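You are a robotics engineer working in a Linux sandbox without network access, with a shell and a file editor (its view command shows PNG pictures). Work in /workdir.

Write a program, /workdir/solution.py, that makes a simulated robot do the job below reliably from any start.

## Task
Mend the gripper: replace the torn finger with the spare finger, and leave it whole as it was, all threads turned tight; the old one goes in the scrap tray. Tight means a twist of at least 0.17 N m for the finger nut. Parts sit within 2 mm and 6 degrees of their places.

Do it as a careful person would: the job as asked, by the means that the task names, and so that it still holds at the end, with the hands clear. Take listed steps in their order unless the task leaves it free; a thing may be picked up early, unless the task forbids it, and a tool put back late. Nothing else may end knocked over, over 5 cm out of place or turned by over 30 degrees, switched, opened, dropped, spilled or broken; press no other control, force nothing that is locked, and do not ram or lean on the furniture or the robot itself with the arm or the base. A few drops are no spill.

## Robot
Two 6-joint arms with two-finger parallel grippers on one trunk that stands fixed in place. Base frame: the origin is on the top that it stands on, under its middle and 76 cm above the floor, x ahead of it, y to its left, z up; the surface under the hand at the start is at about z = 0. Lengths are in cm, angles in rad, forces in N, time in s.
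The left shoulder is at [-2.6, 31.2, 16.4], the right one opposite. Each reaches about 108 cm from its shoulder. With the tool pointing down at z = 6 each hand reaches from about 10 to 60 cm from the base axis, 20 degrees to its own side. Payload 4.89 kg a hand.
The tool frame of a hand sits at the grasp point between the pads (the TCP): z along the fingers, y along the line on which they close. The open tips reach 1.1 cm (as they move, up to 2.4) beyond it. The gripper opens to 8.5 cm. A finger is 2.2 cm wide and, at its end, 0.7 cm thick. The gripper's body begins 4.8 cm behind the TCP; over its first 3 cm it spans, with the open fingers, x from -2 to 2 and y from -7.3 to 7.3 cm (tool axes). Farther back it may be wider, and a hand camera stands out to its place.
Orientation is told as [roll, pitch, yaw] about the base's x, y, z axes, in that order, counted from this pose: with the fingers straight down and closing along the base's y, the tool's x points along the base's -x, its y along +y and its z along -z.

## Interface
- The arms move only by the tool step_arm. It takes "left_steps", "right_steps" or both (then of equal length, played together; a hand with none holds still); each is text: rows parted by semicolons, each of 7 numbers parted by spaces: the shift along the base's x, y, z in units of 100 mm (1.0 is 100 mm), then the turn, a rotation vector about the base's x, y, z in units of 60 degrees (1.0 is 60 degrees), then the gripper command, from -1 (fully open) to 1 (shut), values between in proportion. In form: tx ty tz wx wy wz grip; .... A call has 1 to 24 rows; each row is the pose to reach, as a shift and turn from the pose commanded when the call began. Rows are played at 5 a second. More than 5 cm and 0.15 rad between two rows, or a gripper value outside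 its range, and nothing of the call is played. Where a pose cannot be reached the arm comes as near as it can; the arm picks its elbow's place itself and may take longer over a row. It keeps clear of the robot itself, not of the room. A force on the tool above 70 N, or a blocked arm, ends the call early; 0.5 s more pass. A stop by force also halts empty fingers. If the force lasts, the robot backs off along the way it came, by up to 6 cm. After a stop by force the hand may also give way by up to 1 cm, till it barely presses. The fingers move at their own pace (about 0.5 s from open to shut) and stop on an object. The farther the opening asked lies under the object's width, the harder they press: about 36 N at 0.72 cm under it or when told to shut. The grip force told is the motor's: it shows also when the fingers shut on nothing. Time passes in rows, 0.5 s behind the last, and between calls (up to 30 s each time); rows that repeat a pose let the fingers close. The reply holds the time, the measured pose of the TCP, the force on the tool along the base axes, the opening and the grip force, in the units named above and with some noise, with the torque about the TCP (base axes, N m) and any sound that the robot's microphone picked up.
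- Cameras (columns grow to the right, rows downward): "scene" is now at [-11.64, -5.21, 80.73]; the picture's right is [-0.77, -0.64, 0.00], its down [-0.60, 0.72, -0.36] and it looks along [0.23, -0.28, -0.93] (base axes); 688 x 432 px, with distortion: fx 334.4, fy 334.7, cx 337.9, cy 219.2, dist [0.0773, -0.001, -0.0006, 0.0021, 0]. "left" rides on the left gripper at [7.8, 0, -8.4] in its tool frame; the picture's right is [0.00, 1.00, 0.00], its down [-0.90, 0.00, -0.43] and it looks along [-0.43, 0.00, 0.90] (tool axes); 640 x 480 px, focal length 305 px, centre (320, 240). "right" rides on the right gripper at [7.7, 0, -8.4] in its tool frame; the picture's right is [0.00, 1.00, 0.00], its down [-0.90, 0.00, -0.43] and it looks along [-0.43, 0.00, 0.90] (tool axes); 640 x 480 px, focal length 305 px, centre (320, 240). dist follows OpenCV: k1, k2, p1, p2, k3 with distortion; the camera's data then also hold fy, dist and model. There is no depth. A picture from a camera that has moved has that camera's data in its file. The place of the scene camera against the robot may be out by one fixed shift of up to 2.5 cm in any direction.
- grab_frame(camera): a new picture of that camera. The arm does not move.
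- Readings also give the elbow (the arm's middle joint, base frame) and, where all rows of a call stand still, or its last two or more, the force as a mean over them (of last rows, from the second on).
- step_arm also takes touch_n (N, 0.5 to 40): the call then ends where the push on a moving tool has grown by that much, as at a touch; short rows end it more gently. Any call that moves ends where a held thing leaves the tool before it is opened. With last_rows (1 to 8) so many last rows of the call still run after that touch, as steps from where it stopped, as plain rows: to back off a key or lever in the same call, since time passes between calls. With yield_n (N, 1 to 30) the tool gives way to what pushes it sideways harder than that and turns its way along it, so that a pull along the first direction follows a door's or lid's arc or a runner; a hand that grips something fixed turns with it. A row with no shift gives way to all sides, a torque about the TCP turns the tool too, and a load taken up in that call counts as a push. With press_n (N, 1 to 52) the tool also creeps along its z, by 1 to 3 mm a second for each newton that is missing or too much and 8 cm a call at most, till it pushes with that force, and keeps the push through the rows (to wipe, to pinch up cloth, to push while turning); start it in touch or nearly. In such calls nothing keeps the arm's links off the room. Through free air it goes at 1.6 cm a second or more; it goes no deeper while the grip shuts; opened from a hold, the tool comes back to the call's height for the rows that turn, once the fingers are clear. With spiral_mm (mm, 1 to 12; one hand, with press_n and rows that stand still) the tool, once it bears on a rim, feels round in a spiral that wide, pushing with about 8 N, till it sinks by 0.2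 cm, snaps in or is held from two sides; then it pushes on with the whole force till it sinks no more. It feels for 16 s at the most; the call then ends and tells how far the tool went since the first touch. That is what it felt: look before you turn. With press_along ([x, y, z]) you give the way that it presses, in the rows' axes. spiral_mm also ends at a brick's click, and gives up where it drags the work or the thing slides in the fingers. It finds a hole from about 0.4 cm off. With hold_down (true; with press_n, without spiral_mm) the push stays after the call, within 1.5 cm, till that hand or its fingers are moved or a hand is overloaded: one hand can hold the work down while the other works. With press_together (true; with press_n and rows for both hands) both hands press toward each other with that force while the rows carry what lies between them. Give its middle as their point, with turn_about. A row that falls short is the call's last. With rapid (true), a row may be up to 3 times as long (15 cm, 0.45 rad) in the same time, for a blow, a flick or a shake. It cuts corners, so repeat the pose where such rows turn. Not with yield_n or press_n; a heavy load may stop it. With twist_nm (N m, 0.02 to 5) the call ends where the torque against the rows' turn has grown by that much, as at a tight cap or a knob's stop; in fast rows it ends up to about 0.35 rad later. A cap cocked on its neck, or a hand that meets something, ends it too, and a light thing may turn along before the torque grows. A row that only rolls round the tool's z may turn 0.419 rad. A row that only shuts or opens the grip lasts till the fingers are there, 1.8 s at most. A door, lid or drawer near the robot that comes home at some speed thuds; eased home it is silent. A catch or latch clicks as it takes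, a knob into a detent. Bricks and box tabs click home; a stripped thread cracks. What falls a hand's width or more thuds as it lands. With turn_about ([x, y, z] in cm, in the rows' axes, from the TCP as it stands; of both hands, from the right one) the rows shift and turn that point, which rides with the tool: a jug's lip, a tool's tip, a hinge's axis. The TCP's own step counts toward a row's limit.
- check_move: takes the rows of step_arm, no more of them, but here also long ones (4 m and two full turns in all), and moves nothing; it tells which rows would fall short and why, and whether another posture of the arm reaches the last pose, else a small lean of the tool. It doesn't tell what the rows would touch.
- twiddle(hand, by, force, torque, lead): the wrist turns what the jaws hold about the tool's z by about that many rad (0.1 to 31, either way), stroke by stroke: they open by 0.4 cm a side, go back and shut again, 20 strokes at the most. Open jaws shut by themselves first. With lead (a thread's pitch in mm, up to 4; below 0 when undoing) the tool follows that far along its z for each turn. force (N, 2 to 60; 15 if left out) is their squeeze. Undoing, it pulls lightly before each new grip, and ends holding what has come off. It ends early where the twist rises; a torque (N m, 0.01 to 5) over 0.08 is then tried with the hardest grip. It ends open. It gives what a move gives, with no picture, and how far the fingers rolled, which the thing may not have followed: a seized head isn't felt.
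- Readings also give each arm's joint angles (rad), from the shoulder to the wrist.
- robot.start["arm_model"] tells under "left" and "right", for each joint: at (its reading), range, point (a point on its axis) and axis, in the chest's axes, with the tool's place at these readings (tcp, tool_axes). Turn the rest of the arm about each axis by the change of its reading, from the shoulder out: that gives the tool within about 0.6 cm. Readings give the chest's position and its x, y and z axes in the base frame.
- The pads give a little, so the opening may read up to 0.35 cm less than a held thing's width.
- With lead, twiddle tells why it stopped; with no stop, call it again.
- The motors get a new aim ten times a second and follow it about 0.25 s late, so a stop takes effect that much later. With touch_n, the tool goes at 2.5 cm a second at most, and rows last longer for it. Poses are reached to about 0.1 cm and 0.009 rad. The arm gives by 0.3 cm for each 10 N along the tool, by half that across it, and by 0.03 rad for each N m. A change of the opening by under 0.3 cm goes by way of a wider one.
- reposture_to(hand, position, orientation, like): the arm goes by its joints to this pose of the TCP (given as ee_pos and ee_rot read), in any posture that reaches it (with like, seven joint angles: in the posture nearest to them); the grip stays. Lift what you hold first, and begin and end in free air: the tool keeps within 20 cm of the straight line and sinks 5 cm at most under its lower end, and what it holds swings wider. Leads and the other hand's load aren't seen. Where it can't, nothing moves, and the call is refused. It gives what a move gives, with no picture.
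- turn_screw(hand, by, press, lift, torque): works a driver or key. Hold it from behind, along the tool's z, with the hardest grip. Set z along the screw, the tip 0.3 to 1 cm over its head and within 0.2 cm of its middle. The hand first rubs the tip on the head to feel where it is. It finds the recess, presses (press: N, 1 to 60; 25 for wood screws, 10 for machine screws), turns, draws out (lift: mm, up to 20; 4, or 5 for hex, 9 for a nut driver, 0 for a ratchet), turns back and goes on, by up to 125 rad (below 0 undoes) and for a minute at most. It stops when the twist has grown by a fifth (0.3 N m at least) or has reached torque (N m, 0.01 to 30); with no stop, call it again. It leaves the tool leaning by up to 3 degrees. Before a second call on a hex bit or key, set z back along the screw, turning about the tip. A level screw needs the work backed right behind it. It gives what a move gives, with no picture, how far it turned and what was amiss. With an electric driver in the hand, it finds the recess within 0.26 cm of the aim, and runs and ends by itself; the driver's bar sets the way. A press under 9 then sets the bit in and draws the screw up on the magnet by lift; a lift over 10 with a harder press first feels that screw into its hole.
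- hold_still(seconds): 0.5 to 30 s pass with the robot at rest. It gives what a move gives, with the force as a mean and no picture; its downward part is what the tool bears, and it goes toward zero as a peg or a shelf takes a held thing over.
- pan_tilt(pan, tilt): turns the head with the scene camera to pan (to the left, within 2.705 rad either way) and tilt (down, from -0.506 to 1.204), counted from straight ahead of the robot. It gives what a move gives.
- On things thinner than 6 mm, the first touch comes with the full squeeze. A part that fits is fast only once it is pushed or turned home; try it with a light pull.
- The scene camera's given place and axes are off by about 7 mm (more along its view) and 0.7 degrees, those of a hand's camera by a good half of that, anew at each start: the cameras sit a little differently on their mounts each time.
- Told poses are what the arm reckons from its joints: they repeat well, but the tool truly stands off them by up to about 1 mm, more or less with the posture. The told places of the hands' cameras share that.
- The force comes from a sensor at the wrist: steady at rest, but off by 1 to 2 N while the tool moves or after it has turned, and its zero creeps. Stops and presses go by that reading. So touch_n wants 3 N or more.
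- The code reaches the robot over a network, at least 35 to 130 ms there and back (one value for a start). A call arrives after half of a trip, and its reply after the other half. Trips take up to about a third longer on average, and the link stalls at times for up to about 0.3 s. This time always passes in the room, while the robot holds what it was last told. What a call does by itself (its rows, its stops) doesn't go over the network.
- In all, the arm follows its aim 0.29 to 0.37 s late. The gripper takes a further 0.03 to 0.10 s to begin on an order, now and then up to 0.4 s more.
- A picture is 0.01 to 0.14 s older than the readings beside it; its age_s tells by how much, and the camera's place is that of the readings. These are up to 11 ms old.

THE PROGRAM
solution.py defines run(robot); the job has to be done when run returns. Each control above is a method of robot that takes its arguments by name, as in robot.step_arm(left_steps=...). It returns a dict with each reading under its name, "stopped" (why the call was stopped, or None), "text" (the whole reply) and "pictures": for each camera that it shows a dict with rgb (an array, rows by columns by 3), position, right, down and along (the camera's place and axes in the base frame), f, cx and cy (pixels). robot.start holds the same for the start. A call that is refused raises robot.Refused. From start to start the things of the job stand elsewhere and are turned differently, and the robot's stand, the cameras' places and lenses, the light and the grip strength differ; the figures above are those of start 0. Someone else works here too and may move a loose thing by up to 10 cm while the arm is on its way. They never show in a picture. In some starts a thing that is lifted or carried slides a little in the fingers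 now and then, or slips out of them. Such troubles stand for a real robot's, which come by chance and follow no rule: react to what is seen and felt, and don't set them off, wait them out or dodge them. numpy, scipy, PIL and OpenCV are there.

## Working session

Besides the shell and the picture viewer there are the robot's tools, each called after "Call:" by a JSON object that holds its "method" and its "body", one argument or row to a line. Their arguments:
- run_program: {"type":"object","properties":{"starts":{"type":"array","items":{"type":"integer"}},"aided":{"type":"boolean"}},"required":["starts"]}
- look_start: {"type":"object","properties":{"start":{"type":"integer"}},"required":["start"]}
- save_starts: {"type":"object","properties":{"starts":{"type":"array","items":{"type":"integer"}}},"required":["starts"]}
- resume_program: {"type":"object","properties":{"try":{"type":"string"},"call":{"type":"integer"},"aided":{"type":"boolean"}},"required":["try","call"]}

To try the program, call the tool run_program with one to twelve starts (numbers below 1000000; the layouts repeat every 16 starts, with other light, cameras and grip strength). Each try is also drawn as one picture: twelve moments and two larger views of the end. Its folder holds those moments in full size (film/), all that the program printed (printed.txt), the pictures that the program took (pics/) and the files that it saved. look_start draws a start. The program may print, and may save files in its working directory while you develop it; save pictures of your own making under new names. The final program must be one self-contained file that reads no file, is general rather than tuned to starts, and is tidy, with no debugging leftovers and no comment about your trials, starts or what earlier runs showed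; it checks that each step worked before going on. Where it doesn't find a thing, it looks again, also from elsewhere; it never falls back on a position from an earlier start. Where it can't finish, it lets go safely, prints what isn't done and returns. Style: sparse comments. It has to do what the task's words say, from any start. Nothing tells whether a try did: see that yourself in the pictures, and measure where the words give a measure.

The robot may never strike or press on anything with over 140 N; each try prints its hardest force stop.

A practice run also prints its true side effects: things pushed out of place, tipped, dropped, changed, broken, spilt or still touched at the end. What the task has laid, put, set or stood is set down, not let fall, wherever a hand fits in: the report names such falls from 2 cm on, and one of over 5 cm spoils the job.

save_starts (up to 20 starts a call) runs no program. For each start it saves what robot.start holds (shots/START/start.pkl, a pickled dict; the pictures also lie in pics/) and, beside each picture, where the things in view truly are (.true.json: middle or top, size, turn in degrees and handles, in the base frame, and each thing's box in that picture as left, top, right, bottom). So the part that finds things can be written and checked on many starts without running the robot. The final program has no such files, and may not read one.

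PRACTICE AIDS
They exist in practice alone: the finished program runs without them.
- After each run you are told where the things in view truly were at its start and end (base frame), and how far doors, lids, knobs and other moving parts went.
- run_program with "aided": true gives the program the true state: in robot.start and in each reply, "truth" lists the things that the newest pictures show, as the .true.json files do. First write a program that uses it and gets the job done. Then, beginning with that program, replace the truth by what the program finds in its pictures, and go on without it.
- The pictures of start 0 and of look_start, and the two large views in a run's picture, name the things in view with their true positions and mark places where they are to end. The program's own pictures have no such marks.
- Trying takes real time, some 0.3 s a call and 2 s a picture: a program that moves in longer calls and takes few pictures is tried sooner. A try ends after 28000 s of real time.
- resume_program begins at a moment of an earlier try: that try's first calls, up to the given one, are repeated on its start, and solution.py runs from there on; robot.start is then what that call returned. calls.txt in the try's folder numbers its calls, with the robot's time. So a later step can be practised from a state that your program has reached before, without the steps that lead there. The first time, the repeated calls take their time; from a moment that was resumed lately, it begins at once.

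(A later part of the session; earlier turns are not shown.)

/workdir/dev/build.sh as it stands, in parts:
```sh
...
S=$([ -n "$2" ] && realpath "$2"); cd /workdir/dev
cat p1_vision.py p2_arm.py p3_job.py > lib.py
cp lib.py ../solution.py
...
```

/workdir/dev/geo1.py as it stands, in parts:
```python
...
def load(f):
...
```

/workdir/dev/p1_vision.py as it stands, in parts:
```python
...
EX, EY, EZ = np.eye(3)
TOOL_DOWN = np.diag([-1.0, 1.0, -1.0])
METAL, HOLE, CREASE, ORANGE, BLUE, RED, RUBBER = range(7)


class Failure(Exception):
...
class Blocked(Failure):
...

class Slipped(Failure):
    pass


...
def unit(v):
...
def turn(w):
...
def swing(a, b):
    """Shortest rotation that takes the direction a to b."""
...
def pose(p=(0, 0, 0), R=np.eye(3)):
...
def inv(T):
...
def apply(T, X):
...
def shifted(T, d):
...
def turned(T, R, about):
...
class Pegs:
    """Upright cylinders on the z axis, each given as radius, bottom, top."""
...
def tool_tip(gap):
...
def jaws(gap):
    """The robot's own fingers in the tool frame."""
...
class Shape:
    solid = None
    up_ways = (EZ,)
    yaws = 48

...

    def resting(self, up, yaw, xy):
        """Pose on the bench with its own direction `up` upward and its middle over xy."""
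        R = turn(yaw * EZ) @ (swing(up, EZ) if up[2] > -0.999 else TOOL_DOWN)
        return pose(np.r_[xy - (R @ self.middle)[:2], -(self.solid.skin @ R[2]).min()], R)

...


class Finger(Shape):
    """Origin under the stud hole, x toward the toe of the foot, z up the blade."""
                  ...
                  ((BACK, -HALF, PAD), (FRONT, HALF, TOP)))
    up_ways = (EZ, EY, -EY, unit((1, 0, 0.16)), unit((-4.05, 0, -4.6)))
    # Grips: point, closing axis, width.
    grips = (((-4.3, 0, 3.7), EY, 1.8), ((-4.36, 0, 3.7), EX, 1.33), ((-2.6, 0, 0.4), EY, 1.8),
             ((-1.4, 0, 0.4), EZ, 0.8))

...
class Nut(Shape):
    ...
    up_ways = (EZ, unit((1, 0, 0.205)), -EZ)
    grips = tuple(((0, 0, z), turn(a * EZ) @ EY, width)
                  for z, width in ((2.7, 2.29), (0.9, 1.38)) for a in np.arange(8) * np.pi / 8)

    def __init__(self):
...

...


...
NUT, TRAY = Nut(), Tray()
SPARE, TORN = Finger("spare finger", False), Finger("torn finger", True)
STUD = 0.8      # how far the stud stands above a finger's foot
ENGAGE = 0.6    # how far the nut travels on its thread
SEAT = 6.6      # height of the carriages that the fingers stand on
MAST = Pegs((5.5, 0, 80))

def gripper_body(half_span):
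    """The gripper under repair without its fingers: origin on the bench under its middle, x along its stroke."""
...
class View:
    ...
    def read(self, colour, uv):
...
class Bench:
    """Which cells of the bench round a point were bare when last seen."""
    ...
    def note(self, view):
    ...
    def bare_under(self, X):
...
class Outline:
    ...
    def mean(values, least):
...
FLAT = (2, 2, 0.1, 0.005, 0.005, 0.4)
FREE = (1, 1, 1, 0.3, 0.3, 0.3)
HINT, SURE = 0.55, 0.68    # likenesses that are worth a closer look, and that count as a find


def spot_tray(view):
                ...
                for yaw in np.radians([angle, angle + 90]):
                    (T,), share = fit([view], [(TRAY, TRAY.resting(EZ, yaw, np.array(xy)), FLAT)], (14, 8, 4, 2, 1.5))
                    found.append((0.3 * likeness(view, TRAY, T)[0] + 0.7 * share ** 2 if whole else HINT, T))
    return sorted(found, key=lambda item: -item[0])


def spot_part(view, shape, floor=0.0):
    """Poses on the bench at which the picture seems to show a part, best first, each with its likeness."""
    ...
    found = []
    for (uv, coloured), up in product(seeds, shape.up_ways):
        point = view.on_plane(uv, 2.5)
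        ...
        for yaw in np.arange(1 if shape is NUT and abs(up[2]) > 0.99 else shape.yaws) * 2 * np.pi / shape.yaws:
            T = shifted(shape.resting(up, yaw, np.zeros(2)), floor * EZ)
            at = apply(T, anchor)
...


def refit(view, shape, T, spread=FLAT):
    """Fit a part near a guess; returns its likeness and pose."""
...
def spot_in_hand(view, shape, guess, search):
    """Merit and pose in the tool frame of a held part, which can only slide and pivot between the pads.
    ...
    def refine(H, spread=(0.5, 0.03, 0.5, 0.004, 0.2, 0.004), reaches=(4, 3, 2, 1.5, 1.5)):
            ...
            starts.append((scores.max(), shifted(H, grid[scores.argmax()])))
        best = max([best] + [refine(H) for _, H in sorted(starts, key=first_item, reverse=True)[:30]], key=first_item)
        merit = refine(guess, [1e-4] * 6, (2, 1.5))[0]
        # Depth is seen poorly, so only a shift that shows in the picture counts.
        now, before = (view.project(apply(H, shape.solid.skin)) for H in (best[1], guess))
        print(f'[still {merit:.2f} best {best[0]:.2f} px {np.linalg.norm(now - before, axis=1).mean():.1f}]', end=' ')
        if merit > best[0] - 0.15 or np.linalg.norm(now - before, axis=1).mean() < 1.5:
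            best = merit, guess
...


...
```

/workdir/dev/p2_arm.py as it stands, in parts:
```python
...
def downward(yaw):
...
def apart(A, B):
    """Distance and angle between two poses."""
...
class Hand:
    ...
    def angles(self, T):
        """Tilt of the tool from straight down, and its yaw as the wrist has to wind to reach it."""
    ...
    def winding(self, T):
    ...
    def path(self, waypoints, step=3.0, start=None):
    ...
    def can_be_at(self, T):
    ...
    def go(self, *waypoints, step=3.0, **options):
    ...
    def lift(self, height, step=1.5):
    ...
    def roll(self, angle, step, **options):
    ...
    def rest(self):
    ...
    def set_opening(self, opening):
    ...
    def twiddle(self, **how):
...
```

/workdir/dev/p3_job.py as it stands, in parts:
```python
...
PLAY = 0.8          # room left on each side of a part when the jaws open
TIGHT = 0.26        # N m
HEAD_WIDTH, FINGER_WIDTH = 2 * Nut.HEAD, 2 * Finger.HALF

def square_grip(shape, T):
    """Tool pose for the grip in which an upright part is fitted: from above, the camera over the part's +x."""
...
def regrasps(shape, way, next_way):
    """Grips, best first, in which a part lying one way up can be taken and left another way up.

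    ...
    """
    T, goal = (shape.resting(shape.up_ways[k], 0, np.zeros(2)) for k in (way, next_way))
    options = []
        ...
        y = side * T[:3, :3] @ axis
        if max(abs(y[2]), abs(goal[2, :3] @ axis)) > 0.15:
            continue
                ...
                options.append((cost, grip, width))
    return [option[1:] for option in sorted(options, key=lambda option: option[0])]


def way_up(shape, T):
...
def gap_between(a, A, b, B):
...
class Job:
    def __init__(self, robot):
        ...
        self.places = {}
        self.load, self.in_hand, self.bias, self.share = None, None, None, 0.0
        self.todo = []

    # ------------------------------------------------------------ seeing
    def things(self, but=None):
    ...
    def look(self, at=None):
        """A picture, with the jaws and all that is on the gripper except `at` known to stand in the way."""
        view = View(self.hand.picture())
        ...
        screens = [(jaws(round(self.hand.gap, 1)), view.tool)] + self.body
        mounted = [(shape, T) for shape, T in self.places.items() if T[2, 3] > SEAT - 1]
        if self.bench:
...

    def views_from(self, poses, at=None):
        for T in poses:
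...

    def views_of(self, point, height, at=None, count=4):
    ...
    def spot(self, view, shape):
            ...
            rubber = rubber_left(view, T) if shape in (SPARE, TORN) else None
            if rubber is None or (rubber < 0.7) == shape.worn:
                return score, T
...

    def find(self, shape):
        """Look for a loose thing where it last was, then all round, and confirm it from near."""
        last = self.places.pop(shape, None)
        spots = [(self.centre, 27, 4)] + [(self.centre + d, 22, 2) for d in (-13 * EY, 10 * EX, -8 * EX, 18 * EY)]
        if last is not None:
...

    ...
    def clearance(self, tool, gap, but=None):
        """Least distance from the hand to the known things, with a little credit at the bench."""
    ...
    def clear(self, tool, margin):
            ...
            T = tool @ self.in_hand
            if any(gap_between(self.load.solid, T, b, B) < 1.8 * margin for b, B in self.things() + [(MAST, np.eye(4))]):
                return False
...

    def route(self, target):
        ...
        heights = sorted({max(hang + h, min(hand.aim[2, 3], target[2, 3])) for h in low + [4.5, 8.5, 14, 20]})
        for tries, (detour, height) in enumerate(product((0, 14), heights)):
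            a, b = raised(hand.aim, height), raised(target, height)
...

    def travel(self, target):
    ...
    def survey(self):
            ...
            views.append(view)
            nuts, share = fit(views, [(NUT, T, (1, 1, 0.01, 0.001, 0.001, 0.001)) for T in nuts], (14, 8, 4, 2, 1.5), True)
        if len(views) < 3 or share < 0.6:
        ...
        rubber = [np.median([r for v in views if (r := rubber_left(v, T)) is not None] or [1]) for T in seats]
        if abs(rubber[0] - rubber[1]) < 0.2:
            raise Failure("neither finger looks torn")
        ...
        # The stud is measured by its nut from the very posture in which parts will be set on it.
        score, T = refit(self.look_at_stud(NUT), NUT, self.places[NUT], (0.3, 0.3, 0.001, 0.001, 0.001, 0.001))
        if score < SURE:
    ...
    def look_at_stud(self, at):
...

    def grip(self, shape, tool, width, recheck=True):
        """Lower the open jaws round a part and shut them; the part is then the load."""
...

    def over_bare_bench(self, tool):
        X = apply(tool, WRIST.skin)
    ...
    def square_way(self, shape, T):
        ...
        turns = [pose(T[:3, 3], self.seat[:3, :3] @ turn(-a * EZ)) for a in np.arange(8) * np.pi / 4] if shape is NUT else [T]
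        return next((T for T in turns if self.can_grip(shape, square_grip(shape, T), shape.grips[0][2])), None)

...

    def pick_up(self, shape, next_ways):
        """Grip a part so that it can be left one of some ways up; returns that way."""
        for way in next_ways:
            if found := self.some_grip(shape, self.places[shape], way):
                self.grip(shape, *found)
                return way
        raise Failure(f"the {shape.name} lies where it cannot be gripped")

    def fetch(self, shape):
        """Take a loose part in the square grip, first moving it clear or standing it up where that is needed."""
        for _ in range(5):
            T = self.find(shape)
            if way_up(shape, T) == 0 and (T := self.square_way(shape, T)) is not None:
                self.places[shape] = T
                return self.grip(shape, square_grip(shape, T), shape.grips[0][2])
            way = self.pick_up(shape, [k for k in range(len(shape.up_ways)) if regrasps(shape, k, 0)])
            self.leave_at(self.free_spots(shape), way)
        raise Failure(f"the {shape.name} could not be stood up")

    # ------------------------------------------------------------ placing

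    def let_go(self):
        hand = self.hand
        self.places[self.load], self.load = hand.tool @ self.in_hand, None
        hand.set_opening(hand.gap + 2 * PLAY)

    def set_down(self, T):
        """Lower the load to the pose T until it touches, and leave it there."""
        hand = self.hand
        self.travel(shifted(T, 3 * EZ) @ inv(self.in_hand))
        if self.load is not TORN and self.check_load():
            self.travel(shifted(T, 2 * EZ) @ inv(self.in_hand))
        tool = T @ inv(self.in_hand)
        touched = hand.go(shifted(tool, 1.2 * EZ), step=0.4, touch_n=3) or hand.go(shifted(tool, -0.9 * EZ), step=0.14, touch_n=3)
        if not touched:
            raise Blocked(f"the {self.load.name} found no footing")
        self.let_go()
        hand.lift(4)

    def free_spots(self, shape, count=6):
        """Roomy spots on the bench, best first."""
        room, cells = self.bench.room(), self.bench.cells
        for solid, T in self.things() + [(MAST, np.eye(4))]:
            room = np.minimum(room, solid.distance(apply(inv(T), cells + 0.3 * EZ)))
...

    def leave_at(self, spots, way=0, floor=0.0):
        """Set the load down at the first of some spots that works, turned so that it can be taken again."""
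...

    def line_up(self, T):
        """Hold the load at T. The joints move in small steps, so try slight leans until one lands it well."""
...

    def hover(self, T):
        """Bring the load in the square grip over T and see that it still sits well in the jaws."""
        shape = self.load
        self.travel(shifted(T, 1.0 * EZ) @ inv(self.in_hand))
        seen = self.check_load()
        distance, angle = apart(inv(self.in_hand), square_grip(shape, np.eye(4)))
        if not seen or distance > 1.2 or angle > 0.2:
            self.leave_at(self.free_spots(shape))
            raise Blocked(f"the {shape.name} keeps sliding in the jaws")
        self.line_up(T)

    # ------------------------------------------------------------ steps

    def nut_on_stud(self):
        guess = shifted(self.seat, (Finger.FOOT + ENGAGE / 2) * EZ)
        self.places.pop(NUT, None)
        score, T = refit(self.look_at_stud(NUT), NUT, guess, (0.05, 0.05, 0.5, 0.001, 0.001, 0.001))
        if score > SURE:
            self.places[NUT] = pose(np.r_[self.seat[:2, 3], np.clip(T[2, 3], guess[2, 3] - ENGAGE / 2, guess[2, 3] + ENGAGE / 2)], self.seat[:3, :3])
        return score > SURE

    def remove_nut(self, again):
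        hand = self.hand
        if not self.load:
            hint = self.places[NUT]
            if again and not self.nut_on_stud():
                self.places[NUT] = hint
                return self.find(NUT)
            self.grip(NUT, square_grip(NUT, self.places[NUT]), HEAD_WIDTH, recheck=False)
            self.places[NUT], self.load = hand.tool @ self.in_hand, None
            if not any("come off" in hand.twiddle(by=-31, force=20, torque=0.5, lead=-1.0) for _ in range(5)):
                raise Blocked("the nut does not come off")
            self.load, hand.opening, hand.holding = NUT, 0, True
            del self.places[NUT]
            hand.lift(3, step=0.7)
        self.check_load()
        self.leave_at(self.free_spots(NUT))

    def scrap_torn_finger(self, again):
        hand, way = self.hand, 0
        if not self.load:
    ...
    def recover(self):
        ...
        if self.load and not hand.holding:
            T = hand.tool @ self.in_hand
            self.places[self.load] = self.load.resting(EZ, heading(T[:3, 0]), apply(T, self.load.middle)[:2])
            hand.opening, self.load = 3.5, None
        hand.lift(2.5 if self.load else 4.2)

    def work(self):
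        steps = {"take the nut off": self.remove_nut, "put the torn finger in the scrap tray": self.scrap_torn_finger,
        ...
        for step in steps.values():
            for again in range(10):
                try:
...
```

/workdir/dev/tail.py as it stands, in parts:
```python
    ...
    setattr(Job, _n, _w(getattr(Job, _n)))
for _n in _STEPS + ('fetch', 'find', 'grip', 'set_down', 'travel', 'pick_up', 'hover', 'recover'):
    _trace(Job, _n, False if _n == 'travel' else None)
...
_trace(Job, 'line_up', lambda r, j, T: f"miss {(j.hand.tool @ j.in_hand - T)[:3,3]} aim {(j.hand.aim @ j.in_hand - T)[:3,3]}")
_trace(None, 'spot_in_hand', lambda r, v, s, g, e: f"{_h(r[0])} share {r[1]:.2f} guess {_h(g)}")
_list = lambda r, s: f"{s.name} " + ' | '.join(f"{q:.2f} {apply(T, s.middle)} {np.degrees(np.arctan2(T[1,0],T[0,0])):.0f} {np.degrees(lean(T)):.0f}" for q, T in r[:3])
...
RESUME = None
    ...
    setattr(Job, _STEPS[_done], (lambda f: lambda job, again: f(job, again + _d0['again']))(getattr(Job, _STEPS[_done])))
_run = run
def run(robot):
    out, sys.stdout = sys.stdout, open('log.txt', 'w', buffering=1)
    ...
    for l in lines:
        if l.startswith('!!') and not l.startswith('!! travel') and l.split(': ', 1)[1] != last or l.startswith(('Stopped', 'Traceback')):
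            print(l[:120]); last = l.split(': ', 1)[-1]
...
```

```bash
cd /workdir/dev; python3 - <<'E'
def sub(f,a,b):
    s=open(f).read(); assert s.count(a)==1,(f,a,s.count(a)); open(f,'w').write(s.replace(a,b))
sub('p1_vision.py','''        print(f'[still {merit:.2f} best {best[0]:.2f} px {np.linalg.norm(now - before, axis=1).mean():.1f}]', end=' ')
''','')
sub('p1_vision.py','''        best = max([best] + [refine(H) for _, H in sorted(starts, key=first_item, reverse=True)[:30]], key=first_item)
''','''        other = max((refine(H) for _, H in sorted(starts, key=first_item, reverse=True)[:30]), key=first_item)
        best = other if other[0] > best[0] + 0.06 else best
''')
sub('p1_vision.py','''    solid = None
    up_ways = (EZ,)
''','''    """up_ways are the directions that can point up at rest; let go with `brink` up, it falls onto another side."""
    solid, brink = None, None
    up_ways = (EZ,)
''')
sub('p1_vision.py','''    def resting(self, up, yaw, xy):
        """Pose on the bench with its own direction `up` upward and its middle over xy."""
''','''    def resting(self, way, yaw, xy):
        """Pose on the bench, one of its ways up, with its middle over xy."""
        up = self.brink if way == BRINK else self.up_ways[way]
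''')
sub('p1_vision.py','''RUBBER = range(7)
''','''RUBBER = range(7)
UPRIGHT, BRINK = 0, -1
''')
sub('p1_vision.py','''unit((-4.05, 0, -4.6)))
''','''unit((-4.05, 0, -4.6)))
    brink = unit((-0.7, 0, 0.7))
''')
sub('p1_vision.py','''    grips = tuple(((0, 0, z), turn(a * EZ) @ EY, width)
                  for z, width in ((2.7, 2.29), (0.9, 1.38)) for a in np.arange(8) * np.pi / 8)
''','''    brink = unit((1, 0, -0.2))
    grips = tuple(((0, 0, z), turn(a * EZ) @ EY, width) for z, width in ((2.7, 2.29), (0.9, 1.38))
                  for a in np.arange(8) * np.pi / 8) + (((0, 0, TOP / 2), EZ, TOP),)
''')
sub('p1_vision.py','TRAY.resting(EZ, yaw','TRAY.resting(UPRIGHT, yaw')
sub('p1_vision.py','''    for (uv, coloured), up in product(seeds, shape.up_ways):''','''    for (uv, coloured), (way, up) in product(seeds, enumerate(shape.up_ways)):''')
sub('p1_vision.py','shape.resting(up, yaw, np.zeros(2)), floor','shape.resting(way, yaw, np.zeros(2)), floor')
sub('p3_job.py','shape.resting(shape.up_ways[k], 0,','shape.resting(k, 0,')
sub('p3_job.py','abs(goal[2, :3] @ axis)) > 0.15','abs(goal[2, :3] @ axis)) > 0.25')
E
cat > t_cover.py <<'E'
import sys; sys.path.insert(0,'/workdir/dev')
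exec(open('p1_vision.py').read()+open('p2_arm.py').read()+open('p3_job.py').read())
import pickle,time,collections
np.set_printoptions(precision=2,suppress=True,linewidth=170)
class R: start=pickle.load(open('/workdir/shots/0/start.pkl','rb'))
job=Job(R); job.hand.can_be_at=lambda T:True
job.centre=np.array([14,-16,0.]); job.seat=pose([14,-22.1,6.6],turn(-np.pi/2*EZ)); snd=pose([14,-9.9,6.6],turn(np.pi/2*EZ))
job.body=[(gripper_body(6.1),pose(job.centre,snd[:3,:3])),(SPARE.solid,snd),(NUT.solid,shifted(snd,.8*EZ))]
job.bench=Bench(job.centre); job.bench.bare[:]=True
for shape in (NUT,SPARE):
    n=len(shape.up_ways)
    print(shape.name,[[len(regrasps(shape,a,b)) for b in list(range(n))+[-1]] for a in range(n)])
rng=np.random.default_rng(0)
for shape,way in ((NUT,0),(NUT,1),(NUT,2),(SPARE,0),(SPARE,1),(SPARE,3),(SPARE,4)):
    res=collections.defaultdict(list)
    while sum(map(len,res.values()))<int(sys.argv[1]):
        T=shape.resting(way,rng.uniform(0,6.28),np.array([rng.uniform(4,24),rng.uniform(-32,-14)]))
        job.places={SPARE:job.seat} if shape is NUT else {}
        d=min(gap_between(shape.solid,T,b,B) for b,B in job.things())
        if not .3<d<5: continue
        job.places[shape]=T
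        ok=(way==0 and job.square_way(shape,T) is not None) or any(job.some_grip(shape,T,k) for k in [k for k in range(len(shape.up_ways)) if regrasps(shape,k,0)]+[-1])
        res[int(d)].append(bool(ok))
    print(shape.name,way,{k:f"{sum(v)}/{len(v)}" for k,v in sorted(res.items())},flush=True)
E
time OMP_NUM_THREADS=1 python3 t_cover.py 60
```

```text
nut [[1152, 3, 0, 0], [11, 60, 0, 41], [0, 0, 776, 9]]
spare finger [[308, 0, 0, 0, 0, 95], [5, 60, 0, 4, 0, 0], [5, 0, 60, 4, 0, 0], [7, 0, 0, 308, 0, 0], [0, 0, 0, 0, 192, 31]]
nut 0 {0: '3/4', 1: '17/17', 2: '10/10', 3: '10/10', 4: '19/19'}
nut 1 {0: '6/8', 1: '7/10', 2: '11/12', 3: '13/15', 4: '15/15'}
nut 2 {0: '0/9', 1: '6/13', 2: '6/12', 3: '2/8', 4: '10/18'}
spare finger 0 {0: '4/8', 1: '16/16', 2: '14/14', 3: '9/9', 4: '13/13'}
spare finger 1 {0: '14/14', 1: '25/25', 2: '7/7', 3: '8/8', 4: '6/6'}
spare finger 3 {0: '10/10', 1: '13/13', 2: '19/19', 3: '13/13', 4: '5/5'}
spare finger 4 {0: '6/13', 1: '3/11', 2: '8/10', 3: '10/18', 4: '7/8'}
real	0m24.358s
user	0m23.670s
sys	0m0.055s
```

```bash
cd /workdir/dev; python3 - <<'E'
s=open('p3_job.py').read()
def sub(a,b):
    global s
    assert s.count(a)==1,(a,s.count(a)); s=s.replace(a,b)
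def cut(a,b,new):
    global s
    i=s.index(a); j=s.index(b,i); s=s[:i]+new+s[j:]
sub('''    return [option[1:] for option in sorted(options, key=lambda option: option[0])]
''','''    return [option[1:] for option in sorted(options, key=first_item)]


def better_way(shape, way):
    """The way up in which to leave a part next in order to get it upright."""
    return UPRIGHT if regrasps(shape, way, UPRIGHT) else BRINK
''')
sub('''        self.load, self.in_hand, self.bias, self.share = None, None, None, 0.0
        self.todo = []
''','''        self.load, self.in_hand, self.bias, self.merit, self.slid = None, None, None, 0.0, False
        self.failed_grips, self.todo = [], []
''')
cut('''        mounted = [(shape, T) for shape, T in self.places''','''    def views_from''','''        in_way = [(shape, T) for shape, T in self.places.items() if T[2, 3] > SEAT - 1]
        in_way += [(self.load, view.tool @ self.in_hand)] if self.load else []
        if self.bench:
            view.screens = screens + [(shape.solid, T) for shape, T in in_way]
            self.bench.note(view)
        view.screens = screens + [(shape.solid, T) for shape, T in in_way if shape is not at]
        return view

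''')
sub('''with the jaws and all that is on the gripper except `at` known''','''with the jaws, the load and all that is on the gripper except `at` known''')
sub('(rubber < 0.7) == shape.worn','(rubber < 0.8) == shape.worn')
sub('''    def find(self, shape):
        """Look for a loose thing where it last was, then all round, and confirm it from near."""
        last = self.places.pop(shape, None)
''','''    def spot_on_stud(self, shape):
        """Pose of a part that sits on the stud or is caught on it; else None."""
        self.places.pop(shape, None)
        view = self.look_at_stud(shape)
        if shape is NUT:
            score, T = refit(view, NUT, shifted(self.seat, (Finger.FOOT + ENGAGE / 2) * EZ), (0.05, 0.05, 0.5, *LEVEL))
            T = shifted(self.seat, np.clip(T[2, 3] - SEAT, Finger.FOOT, Finger.FOOT + 2 * ENGAGE) * EZ)
        else:
            score, T = refit(view, shape, self.seat, FREE)
            distance, angle = apart(T, self.seat)
            if score > SURE and distance < 0.45 and angle < 0.07:
                T = self.seat
            else:
                caught = [self.seat @ turned(pose(z * EZ, turn(yaw * EZ)), turn(-pitch * EY), Finger.HEEL * EX)
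                          for z, yaw, pitch in product((0, 0.4, 0.8), np.arange(-3, 4) * 0.15, (0, 0.11, 0.22, 0.33))]
                score, T = max((refit(view, shape, T, FREE) for T in caught), key=first_item)
        if score < SURE:
            return None
        self.places[shape] = T
        return T

    def on_stud(self, T):
        return T[2, 3] > SEAT - 1 and np.linalg.norm((T - self.seat)[:2, 3]) < 4

    def find(self, shape):
        """Look for a loose thing where it last was, then all round, and confirm it from near."""
        last = self.places.pop(shape, None)
        if last is not None and self.on_stud(last) and (T := self.spot_on_stud(shape)) is not None:
            return T
''')
sub('abs(rubber[0] - rubber[1]) < 0.2:','abs(rubber[0] - rubber[1]) < 0.15:')
sub('(1, 1, 0.01, 0.001, 0.001, 0.001)','(1, 1, 0.01, *LEVEL)')
sub('(0.3, 0.3, 0.001, 0.001, 0.001, 0.001)','(0.3, 0.3, 0.001, *LEVEL)')
sub('''        for tries, (detour, height) in enumerate(product((0, 14), heights)):''','''        for detour, height in product((0, 14), heights):''')
cut('''    def grip(self, shape''','''    def over_bare_bench''','''    def grip(self, shape, tool, width):
        """Lower the open jaws round a part and shut them; the part is then the load."""
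        hand, on_bench = self.hand, not self.on_stud(self.places[shape])
        hand.opening = width + 2 * PLAY
        self.failed_grips += [tool] * on_bench
        self.travel(shifted(tool, 4.2 * EZ))
        if on_bench:
            score, T = refit(self.look(shape), shape, self.places[shape])
            if score < HINT:
                raise Blocked(f"the {shape.name} is no longer in its place")
            tool, self.places[shape] = T @ inv(self.places[shape]) @ tool, T
        if hand.go(shifted(tool, 3.5 * EZ), tool, step=0.5, touch_n=5):
            raise Blocked(f"the jaws met something at the {shape.name}")
        hand.set_opening(0)
        if abs(hand.gap - width) > 0.25:
            hand.set_opening(max(hand.gap, width) + 2 * PLAY)
            raise Blocked(f"the jaws missed the {shape.name}")
        view = self.look(shape)
        self.load, self.in_hand, hand.holding = shape, inv(view.tool) @ self.places.pop(shape), True
        self.failed_grips, self.slid = [], False
        if shape is not NUT:
            R = self.in_hand[:3, :3]
            axis = R[:, np.abs(R[1]).argmax()]
            self.in_hand = turned(self.in_hand, swing(axis, np.sign(axis[1]) * EY), np.zeros(3))
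        point = min((apply(self.in_hand, p) for p, _, w in shape.grips if w == width), key=np.linalg.norm)
        self.in_hand = shifted(self.in_hand, -point[1] * EY)
        # The part has not left its known place yet, which tells how far this kind of fit is off.
        self.merit, seen = spot_in_hand(view, shape, self.in_hand, False)
        self.bias = inv(seen) @ self.in_hand

    def check_load(self):
        """See where the load is in the jaws. Returns whether it has moved since it was last seen."""
        expected = self.in_hand @ inv(self.bias)
        merit, seen = spot_in_hand(self.look(self.load), self.load, expected, True)
        if seen is not expected and merit > 0.65 * self.merit:
            self.in_hand = seen @ self.bias
        moved = seen is not expected or merit < 0.45 * self.merit
        self.slid |= moved
        return moved

    def has_room(self, shape, tool, width):
        """Whether the jaws can come down on a part, or leave it, with the tool at a pose."""
        ways = ((0, width), (0, width + 2 * PLAY), (2, width + 2 * PLAY), (5, width + 2 * PLAY))
        return (self.hand.winding(tool) < 3.0
                and all(distance > 1 or angle > 0.3 for distance, angle in (apart(tool, T) for T in self.failed_grips))
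                and all(self.clearance(shifted(tool, up * EZ), gap, shape) > 0.45 for up, gap in ways)
                and self.over_bare_bench(tool) and self.hand.can_be_at(tool))

''')
s=s.replace('self.can_grip(','self.has_room(')
cut('''    def pick_up(self''','''    # ------------------------------------------------------------ placing''','''    def pick_up(self, shape, next_ways):
        """Grip a part so that it can be left one of some ways up; returns that way."""
        for way in next_ways:
            if found := self.some_grip(shape, self.places[shape], way):
                self.grip(shape, *found)
                return way
        self.nudge(shape)
        raise Blocked(f"the {shape.name} lies where it cannot be gripped")

    def nudge(self, shape):
        """Push a part a little way along the bench, toward more room, with the shut jaws."""
        hand, T, options = self.hand, self.places[shape], []
        middle, skin = apply(T, shape.middle) * (1, 1, 0), apply(T, shape.solid.skin)
        for d in (turn(a * EZ) @ EX for a in np.arange(16) * np.pi / 8):
            room = min(gap_between(shape.solid, shifted(T, 2.5 * d), b, B) for b, B in self.things(shape))
            back = ((middle - skin) @ d).max() + 2.0
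            options += [(room, pose(middle - back * d + (tool_tip(0) + 0.4) * EZ, downward(yaw)), d)
                        for yaw in np.arange(12) * np.pi / 6]
        hand.opening = 0
        for room, start, d in sorted(options, key=first_item, reverse=True):
            way = [shifted(start, s) for s in (4.2 * EZ, 0 * d, 2 * d, 4 * d, 4 * d + 4.2 * EZ)]
            if room > 0.3 and all(self.clearance(tool, 0, shape) > 0.4 for tool in way) and hand.can_be_at(start):
                self.travel(way[0])
                hand.go(*way[1:4], step=0.5, touch_n=5)
                return
        raise Failure(f"the {shape.name} lies out of reach")

    def fetch(self, shape, T):
        """Take a part found at T in the square grip, first moving it clear or standing it up where that is needed."""
        for _ in range(5):
            way = way_up(shape, T)
            if way == UPRIGHT and (T := self.square_way(shape, T)) is not None:
                self.places[shape] = T
                return self.grip(shape, square_grip(shape, T), shape.grips[0][2])
            way = self.pick_up(shape, dict.fromkeys([better_way(shape, way), way]))
            self.leave_at(self.free_spots(shape), way)
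            T = self.find(shape)
        raise Blocked(f"the {shape.name} does not stay upright")

''')
cut('''    def set_down(self''','''    def free_spots''','''    def set_down(self, T):
        """Lower the load to the pose T until it touches, and leave it there."""
        hand = self.hand
        self.travel(shifted(T, 3.5 * EZ) @ inv(self.in_hand))
        if self.load is TORN:
            if refit(self.look(), TRAY, self.places[TRAY], (0.3, 0.3, 0.1, 0.005, 0.005, 0.05))[0] < HINT:
                raise Blocked("the scrap tray is no longer in its place")
        elif self.check_load():
            self.travel(shifted(T, 2.5 * EZ) @ inv(self.in_hand))
        tool = T @ inv(self.in_hand)
        if not (hand.go(shifted(tool, 1.2 * EZ), step=0.4, touch_n=3)
                or hand.go(shifted(tool, -0.9 * EZ), step=0.14, touch_n=3)):
            raise Blocked(f"the {self.load.name} found no footing")
        self.let_go()
        hand.lift(4)

''')
cut('''    def leave_at(self''','''    def line_up''','''    def can_take_again(self, shape, T, way):
        if way == UPRIGHT:
            return self.square_way(shape, T) is not None
        return way == BRINK or self.some_grip(shape, T, better_way(shape, way)) is not None

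    def leave_at(self, spots, way=UPRIGHT, floor=0.0):
        """Set the load down at the first of some spots that works, turned so that it can be taken again."""
        hand, shape = self.hand, self.load
        for xy in spots:
            options = []
            for yaw in np.arange(16) * np.pi / 8:
                T = shifted(shape.resting(way, yaw, xy), floor * EZ)
                tool = T @ inv(self.in_hand)
                under_arm = self.bench.bare_under(apply(tool, np.outer(np.arange(6, 36, 2), -EZ)))
                options.append((0.3 * abs(hand.angles(tool) - hand.angles(hand.aim))[2] - 2 * under_arm.mean(), T, tool))
            for _, T, tool in sorted(options, key=first_item):
                if (hand.winding(tool) < 2.85 and self.has_room(shape, shifted(tool, 0.6 * EZ), hand.gap)
                        and (shape is TORN or self.can_take_again(shape, T, way))):
                    try:
                        return self.set_down(T)
                    except Blocked:
                        self.failed_grips.append(tool)
                        hand.lift(3)
                        break
        raise Blocked(f"there is no place to leave the {shape.name}")

''')
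cut('''    def hover(self''','''    def work(self''','''    def hover(self, T):
        """Bring the load in the square grip over T and see that it still sits well in the jaws."""
        shape = self.load
        self.travel(shifted(T, 1.2 * EZ) @ inv(self.in_hand))
        self.check_load()
        distance, angle = apart(inv(self.in_hand), square_grip(shape, np.eye(4)))
        # A nut has to be on the axis of the wrist to be turned.
        if distance > 1.2 or angle > 0.2 or (self.slid and shape is NUT):
            self.leave_at(self.free_spots(shape))
            raise Blocked(f"the {shape.name} keeps sliding in the jaws")
        self.line_up(T)

    # ------------------------------------------------------------ steps

    def unscrew(self):
        """Undo the nut on the stud and lift it off."""
        hand = self.hand
        self.grip(NUT, square_grip(NUT, self.places[NUT]), HEAD_WIDTH)
        self.places[NUT], self.load = hand.tool @ self.in_hand, None
        if not any("come off" in hand.twiddle(by=-31, force=20, torque=0.5, lead=-1.0) for _ in range(5)):
            raise Blocked("the nut does not come off")
        del self.places[NUT]
        self.load, hand.opening, hand.holding = NUT, 0, True
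        hand.lift(3, step=0.7)
        self.check_load()

    def remove_nut(self, again):
        if not self.load:
            if again and not self.on_stud(self.find(NUT)):
                return
            self.unscrew()
        self.leave_at(self.free_spots(NUT))

    def scrapped(self):
        """Whether the torn finger is seen to lie in the tray."""
        tray = self.find(TRAY)
        for view in self.views_of(tray[:3, 3], 15, count=3):
            for score, T in spot_part(view, TORN, TRAY.FLOOR):
                if score > HINT and (np.abs(apply(inv(tray) @ T, TORN.middle)[:2]) < (5, 4)).all():
                    self.places[TORN] = T
                    return True
        return False

    def scrap_torn_finger(self, again):
        hand, way = self.hand, UPRIGHT
        if self.load:
            self.find(TRAY)
            way = way_up(TORN, hand.tool @ self.in_hand)
        elif TORN in self.places and self.on_stud(self.places[TORN]):
            self.places[TORN] = self.seat
            try:
                self.grip(TORN, square_grip(TORN, self.seat), FINGER_WIDTH)
            except Blocked:
                del self.places[TORN]
                raise
            hand.lift(3, step=0.5)
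        elif self.scrapped():
            return
        else:
            way = self.pick_up(TORN, [way_up(TORN, self.find(TORN))])
        self.leave_at([self.places[TRAY][:2, 3]], way, TRAY.FLOOR)
        if not self.scrapped():
            raise Blocked("the torn finger is not in the scrap tray")

    def push_onto_stud(self, offset):
        """Lower the held spare over stud and pin. Returns whether it went down to the seat."""
        hand = self.hand

        def height():
            return (hand.tool @ self.in_hand - self.seat)[2, 3]

        self.hover(self.seat @ pose((*offset, Finger.FOOT + STUD + 0.4)))
        touched = hand.go(shifted(hand.aim, -0.9 * EZ), step=0.11, touch_n=3)
        if self.check_load() or touched:
            return False
        for _ in range(4):
            if not hand.go(shifted(hand.aim, -(height() + 0.15) * EZ), step=0.11, touch_n=3) or height() < 0.1:
                break
            hand.rest()
            hand.go(shifted(hand.aim, np.clip(0.02 * hand.force * (1, 1, 0), -0.08, 0.08) + 0.15 * EZ))
        self.check_load()
        return height() < 0.4

    def fit_spare(self, again):
        if not self.load:
            T = self.find(SPARE)
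            if T is self.seat:
                return
            self.fetch(SPARE, T)
        if not self.push_onto_stud(((-0.02, 0), (-0.08, 0), (0.04, 0), (-0.03, 0.06), (-0.03, -0.06))[again % 5]):
            if self.slid and again % 2:
                self.hand.lift(2.5)
                self.leave_at(self.free_spots(SPARE))
            raise Blocked("the spare finger does not go onto the stud")
        self.let_go()
        T = self.spot_on_stud(SPARE)
        if T is not self.seat:
            self.places.setdefault(SPARE, shifted(self.seat, STUD * EZ))
            raise Blocked("the spare finger is not on its seat")

    def thread_holds(self):
        return self.hand.go(shifted(self.hand.aim, 0.6 * EZ), step=0.11, touch_n=5)

    def start_thread(self, again):
        """Get the nut a turn onto the stud, with the jaws shut on it."""
        hand = self.hand
        if not self.load:
            T = self.find(NUT)
            self.fetch(NUT, T)
            if self.on_stud(T) and self.thread_holds():
                return
        offset = turn(2.4 * again * EZ) @ EX * (0.06 if again > 2 else 0)
        self.hover(shifted(self.seat, offset + (Finger.FOOT + ENGAGE + 0.6) * EZ))
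        hand.go(shifted(hand.aim, -1.1 * EZ), step=0.11, touch_n=3)
        hand.roll(5.0, 0.28, press_n=3)
        if not self.thread_holds():
            raise Blocked("the nut does not take the thread")

    def screw_nut_on(self, again):
        hand = self.hand
        self.start_thread(again)
        self.places[NUT], self.load = shifted(self.seat, Finger.FOOT * EZ), None
        any("rose" in hand.twiddle(by=31, force=15, torque=TIGHT, lead=1.0) for _ in range(5))
        hand.set_opening(0)
        tight = abs(hand.gap - HEAD_WIDTH) < 0.25 and hand.roll(0.3, 0.013, twist_nm=PROOF)
        hand.set_opening(HEAD_WIDTH + 2 * PLAY)
        hand.lift(4)
        T = self.find(NUT)
        if not (tight and self.on_stud(T)):
            raise Blocked("the nut does not get tight")
        if T[2, 3] > SEAT + Finger.FOOT + 0.6 * ENGAGE:
            self.unscrew()
            raise Blocked("the nut jams before it is home")

    def recover(self):
        """After a mishap, note what was lost and lift the hand clear."""
        hand = self.hand
        if self.load and not hand.holding:
            self.places[self.load] = hand.tool @ self.in_hand
            hand.opening, self.load = 3.5, None
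        if not self.load:
            hand.lift(4.2)
        elif hand.go(shifted(hand.aim, 2.5 * EZ), step=0.5, touch_n=12):
            self.let_go()
            hand.lift(4.2)

''')
sub('''TIGHT = 0.26        # N m
''','''TIGHT = 0.26        # N m to which the nut is turned
PROOF = 0.22        # N m that it then has to bear without turning
''')
sub('for again in range(10):','for again in range(12):')
open('p3_job.py','w').write(s)
s=open('p1_vision.py').read()
sub('''FREE = (1, 1, 1, 0.3, 0.3, 0.3)
''','''FREE = (1, 1, 1, 0.3, 0.3, 0.3)
LEVEL = (0.001, 0.001, 0.001)
''')
s=s.replace('sorted(found, key=lambda item: -item[0])','sorted(found, key=first_item, reverse=True)')
open('p1_vision.py','w').write(s)
E
grep -n 'lambda item\|lambda option' p*.py
```

```text
(no output)
```

```bash
cd /workdir/dev; python3 - <<'E'
s=open('p3_job.py').read()
def sub(a,b):
    global s
    assert s.count(a)==1,(a,s.count(a)); s=s.replace(a,b)
sub('''raise Blocked(f"the jaws missed''','''raise Missed(f"the jaws missed''')
sub('''            except Blocked:
                del self.places[TORN]''','''            except Missed:
                del self.places[TORN]''')
sub('''        any("rose" in hand.twiddle(by=31, force=15, torque=TIGHT, lead=1.0) for _ in range(5))
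''','''        for _ in range(5):
            if "rose" in hand.twiddle(by=31, force=15, torque=TIGHT, lead=1.0):
                break
''')
sub('''            self.places[self.load] = hand.tool @ self.in_hand
            hand.opening''','''            T = hand.tool @ self.in_hand
            self.places[self.load] = self.seat if self.on_stud(T) else self.load.resting(UPRIGHT, 0, T[:2, 3])
            hand.opening''')
sub('''            room = min(gap_between(shape.solid, shifted(T, 2.5 * d), b, B) for b, B in self.things(shape))
''','''            room = min(gap_between(shape.solid, shifted(T, 2.5 * d), b, B) for b, B in self.things(shape) + [MAST])
            room *= 0.2 + self.bench.bare_under(middle + np.outer((3, 4, 5, 6), d)).mean()
''')
sub('''            if room > 0.3 and all(self.clearance(tool, 0, shape) > 0.4 for tool in way) and hand.can_be_at(start):
''','''            if (room > 0.3 and self.clearance(start, 0) > 0.2 and all(self.clearance(tool, 0, shape) > 0.4 for tool in way)
                    and hand.can_be_at(start) and hand.can_be_at(way[3])):
''')
s=s.replace('[(MAST, np.eye(4))]','[MAST]')
open('p3_job.py','w').write(s)
s=open('p1_vision.py').read()
sub('MAST = Pegs((5.5, 0, 80))','MAST = Pegs((5.5, 0, 80)), np.eye(4)')
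sub('''class Slipped(Failure):''','''class Missed(Blocked):
    pass


class Slipped(Failure):''')
open('p1_vision.py','w').write(s)
s=open('tail.py').read()
sub('''f"{_h(r[0])} share {r[1]:.2f} guess {_h(g)}")''','''f"{_h(r[1])} merit {r[0]:.2f} guess {_h(g)}")
_trace(Job, 'spot_on_stud', lambda r, j, s: r if r is None else _d(r))
_trace(Job, 'scrapped', lambda r, j: r)''')
sub("'hover', 'recover')","'hover', 'recover', 'nudge', 'unscrew', 'start_thread')")
sub('''    if sys._getframe(1).f_locals.get('self').__class__ is Job: print('   refit\'''','''    if sys._getframe(1).f_code.co_name != '<genexpr>' and sys._getframe(1).f_locals.get('self').__class__ is Job: print('   refit\'''')
sub('''_run = run
''','''#EXTRA_HERE
_run = run
''')
sub('''        if l.startswith('!!') and not''','''        if l.startswith('##'): print(l[:200])
        if 'check_load' in l and 'True' in l: print(l[:100])
        if l.startswith('!!') and not''')
open('tail.py','w').write(s)
E
cat > extra_other.py <<'E'
_work = Job.work
def _work2(job):
    _work(job); hand = job.hand
    tool = square_grip(NUT, shifted(job.sound, Finger.FOOT * EZ)); hand.opening = HEAD_WIDTH + 2 * PLAY
    job.travel(shifted(tool, 4.2 * EZ)); hand.go(tool, step=0.5, touch_n=5); hand.set_opening(0); a = hand.tool
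    r = hand.roll(0.3, 0.013, twist_nm=0.2); print('## other nut', r, hand.gap, apart(a, hand.tool))
    hand.set_opening(HEAD_WIDTH + 2 * PLAY); hand.lift(8)
Job.work = _work2
E
cat > build.sh <<'E'
#!/bin/bash
# [EXTRA=file] build.sh final | debug [state.pkl]
S=$([ -n "$2" ] && realpath "$2"); X=$([ -n "$EXTRA" ] && realpath "$EXTRA"); cd /workdir/dev
cat p1_vision.py p2_arm.py p3_job.py > lib.py
cp lib.py ../solution.py
if [ "$1" != final ]; then
  if [ -n "$2" ]; then sed "s|^#RESUME_HERE|RESUME = '$(base64 -w0 "$S")'|" tail.py; else cat tail.py; fi | sed "/^#EXTRA_HERE/r ${X:-/dev/null}" >> ../solution.py
fi
python3 -c "import ast;ast.parse(open('/workdir/solution.py').read())" && wc -l ../solution.py
E
EXTRA=extra_other.py ./build.sh debug; python3 -m pyflakes lib.py 2>&1 | head; sed -i 's/job.some_grip(shape,T,k) for k in .*$/job.some_grip(shape,T,k) for k in (better_way(shape,way),way))/' t_cover.py; OMP_NUM_THREADS=1 python3 t_cover.py 40
```

```text
1529 ../solution.py
python3.13: No module named pyflakes
nut [[1152, 3, 0, 0], [11, 60, 0, 41], [0, 0, 776, 9]]
spare finger [[308, 0, 0, 0, 0, 95], [5, 60, 0, 4, 0, 0], [5, 0, 60, 4, 0, 0], [7, 0, 0, 308, 0, 0], [0, 0, 0, 0, 192, 31]]
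nut 0 {0: '2/2', 1: '11/11', 2: '7/7', 3: '6/6', 4: '14/14'}
nut 1 {0: '6/8', 1: '4/8', 2: '4/5', 3: '9/9', 4: '10/10'}
nut 2 {0: '3/4', 1: '7/7', 2: '9/9', 3: '13/13', 4: '7/7'}
spare finger 0 {0: '8/10', 1: '7/7', 2: '13/13', 3: '6/6', 4: '4/4'}
spare finger 1 {0: '4/4', 1: '11/11', 2: '5/5', 3: '6/6', 4: '14/14'}
spare finger 3 {0: '6/6', 1: '8/8', 2: '11/11', 3: '8/8', 4: '7/7'}
spare finger 4 {0: '6/7', 1: '10/13', 2: '10/11', 3: '3/3', 4: '6/6'}
```

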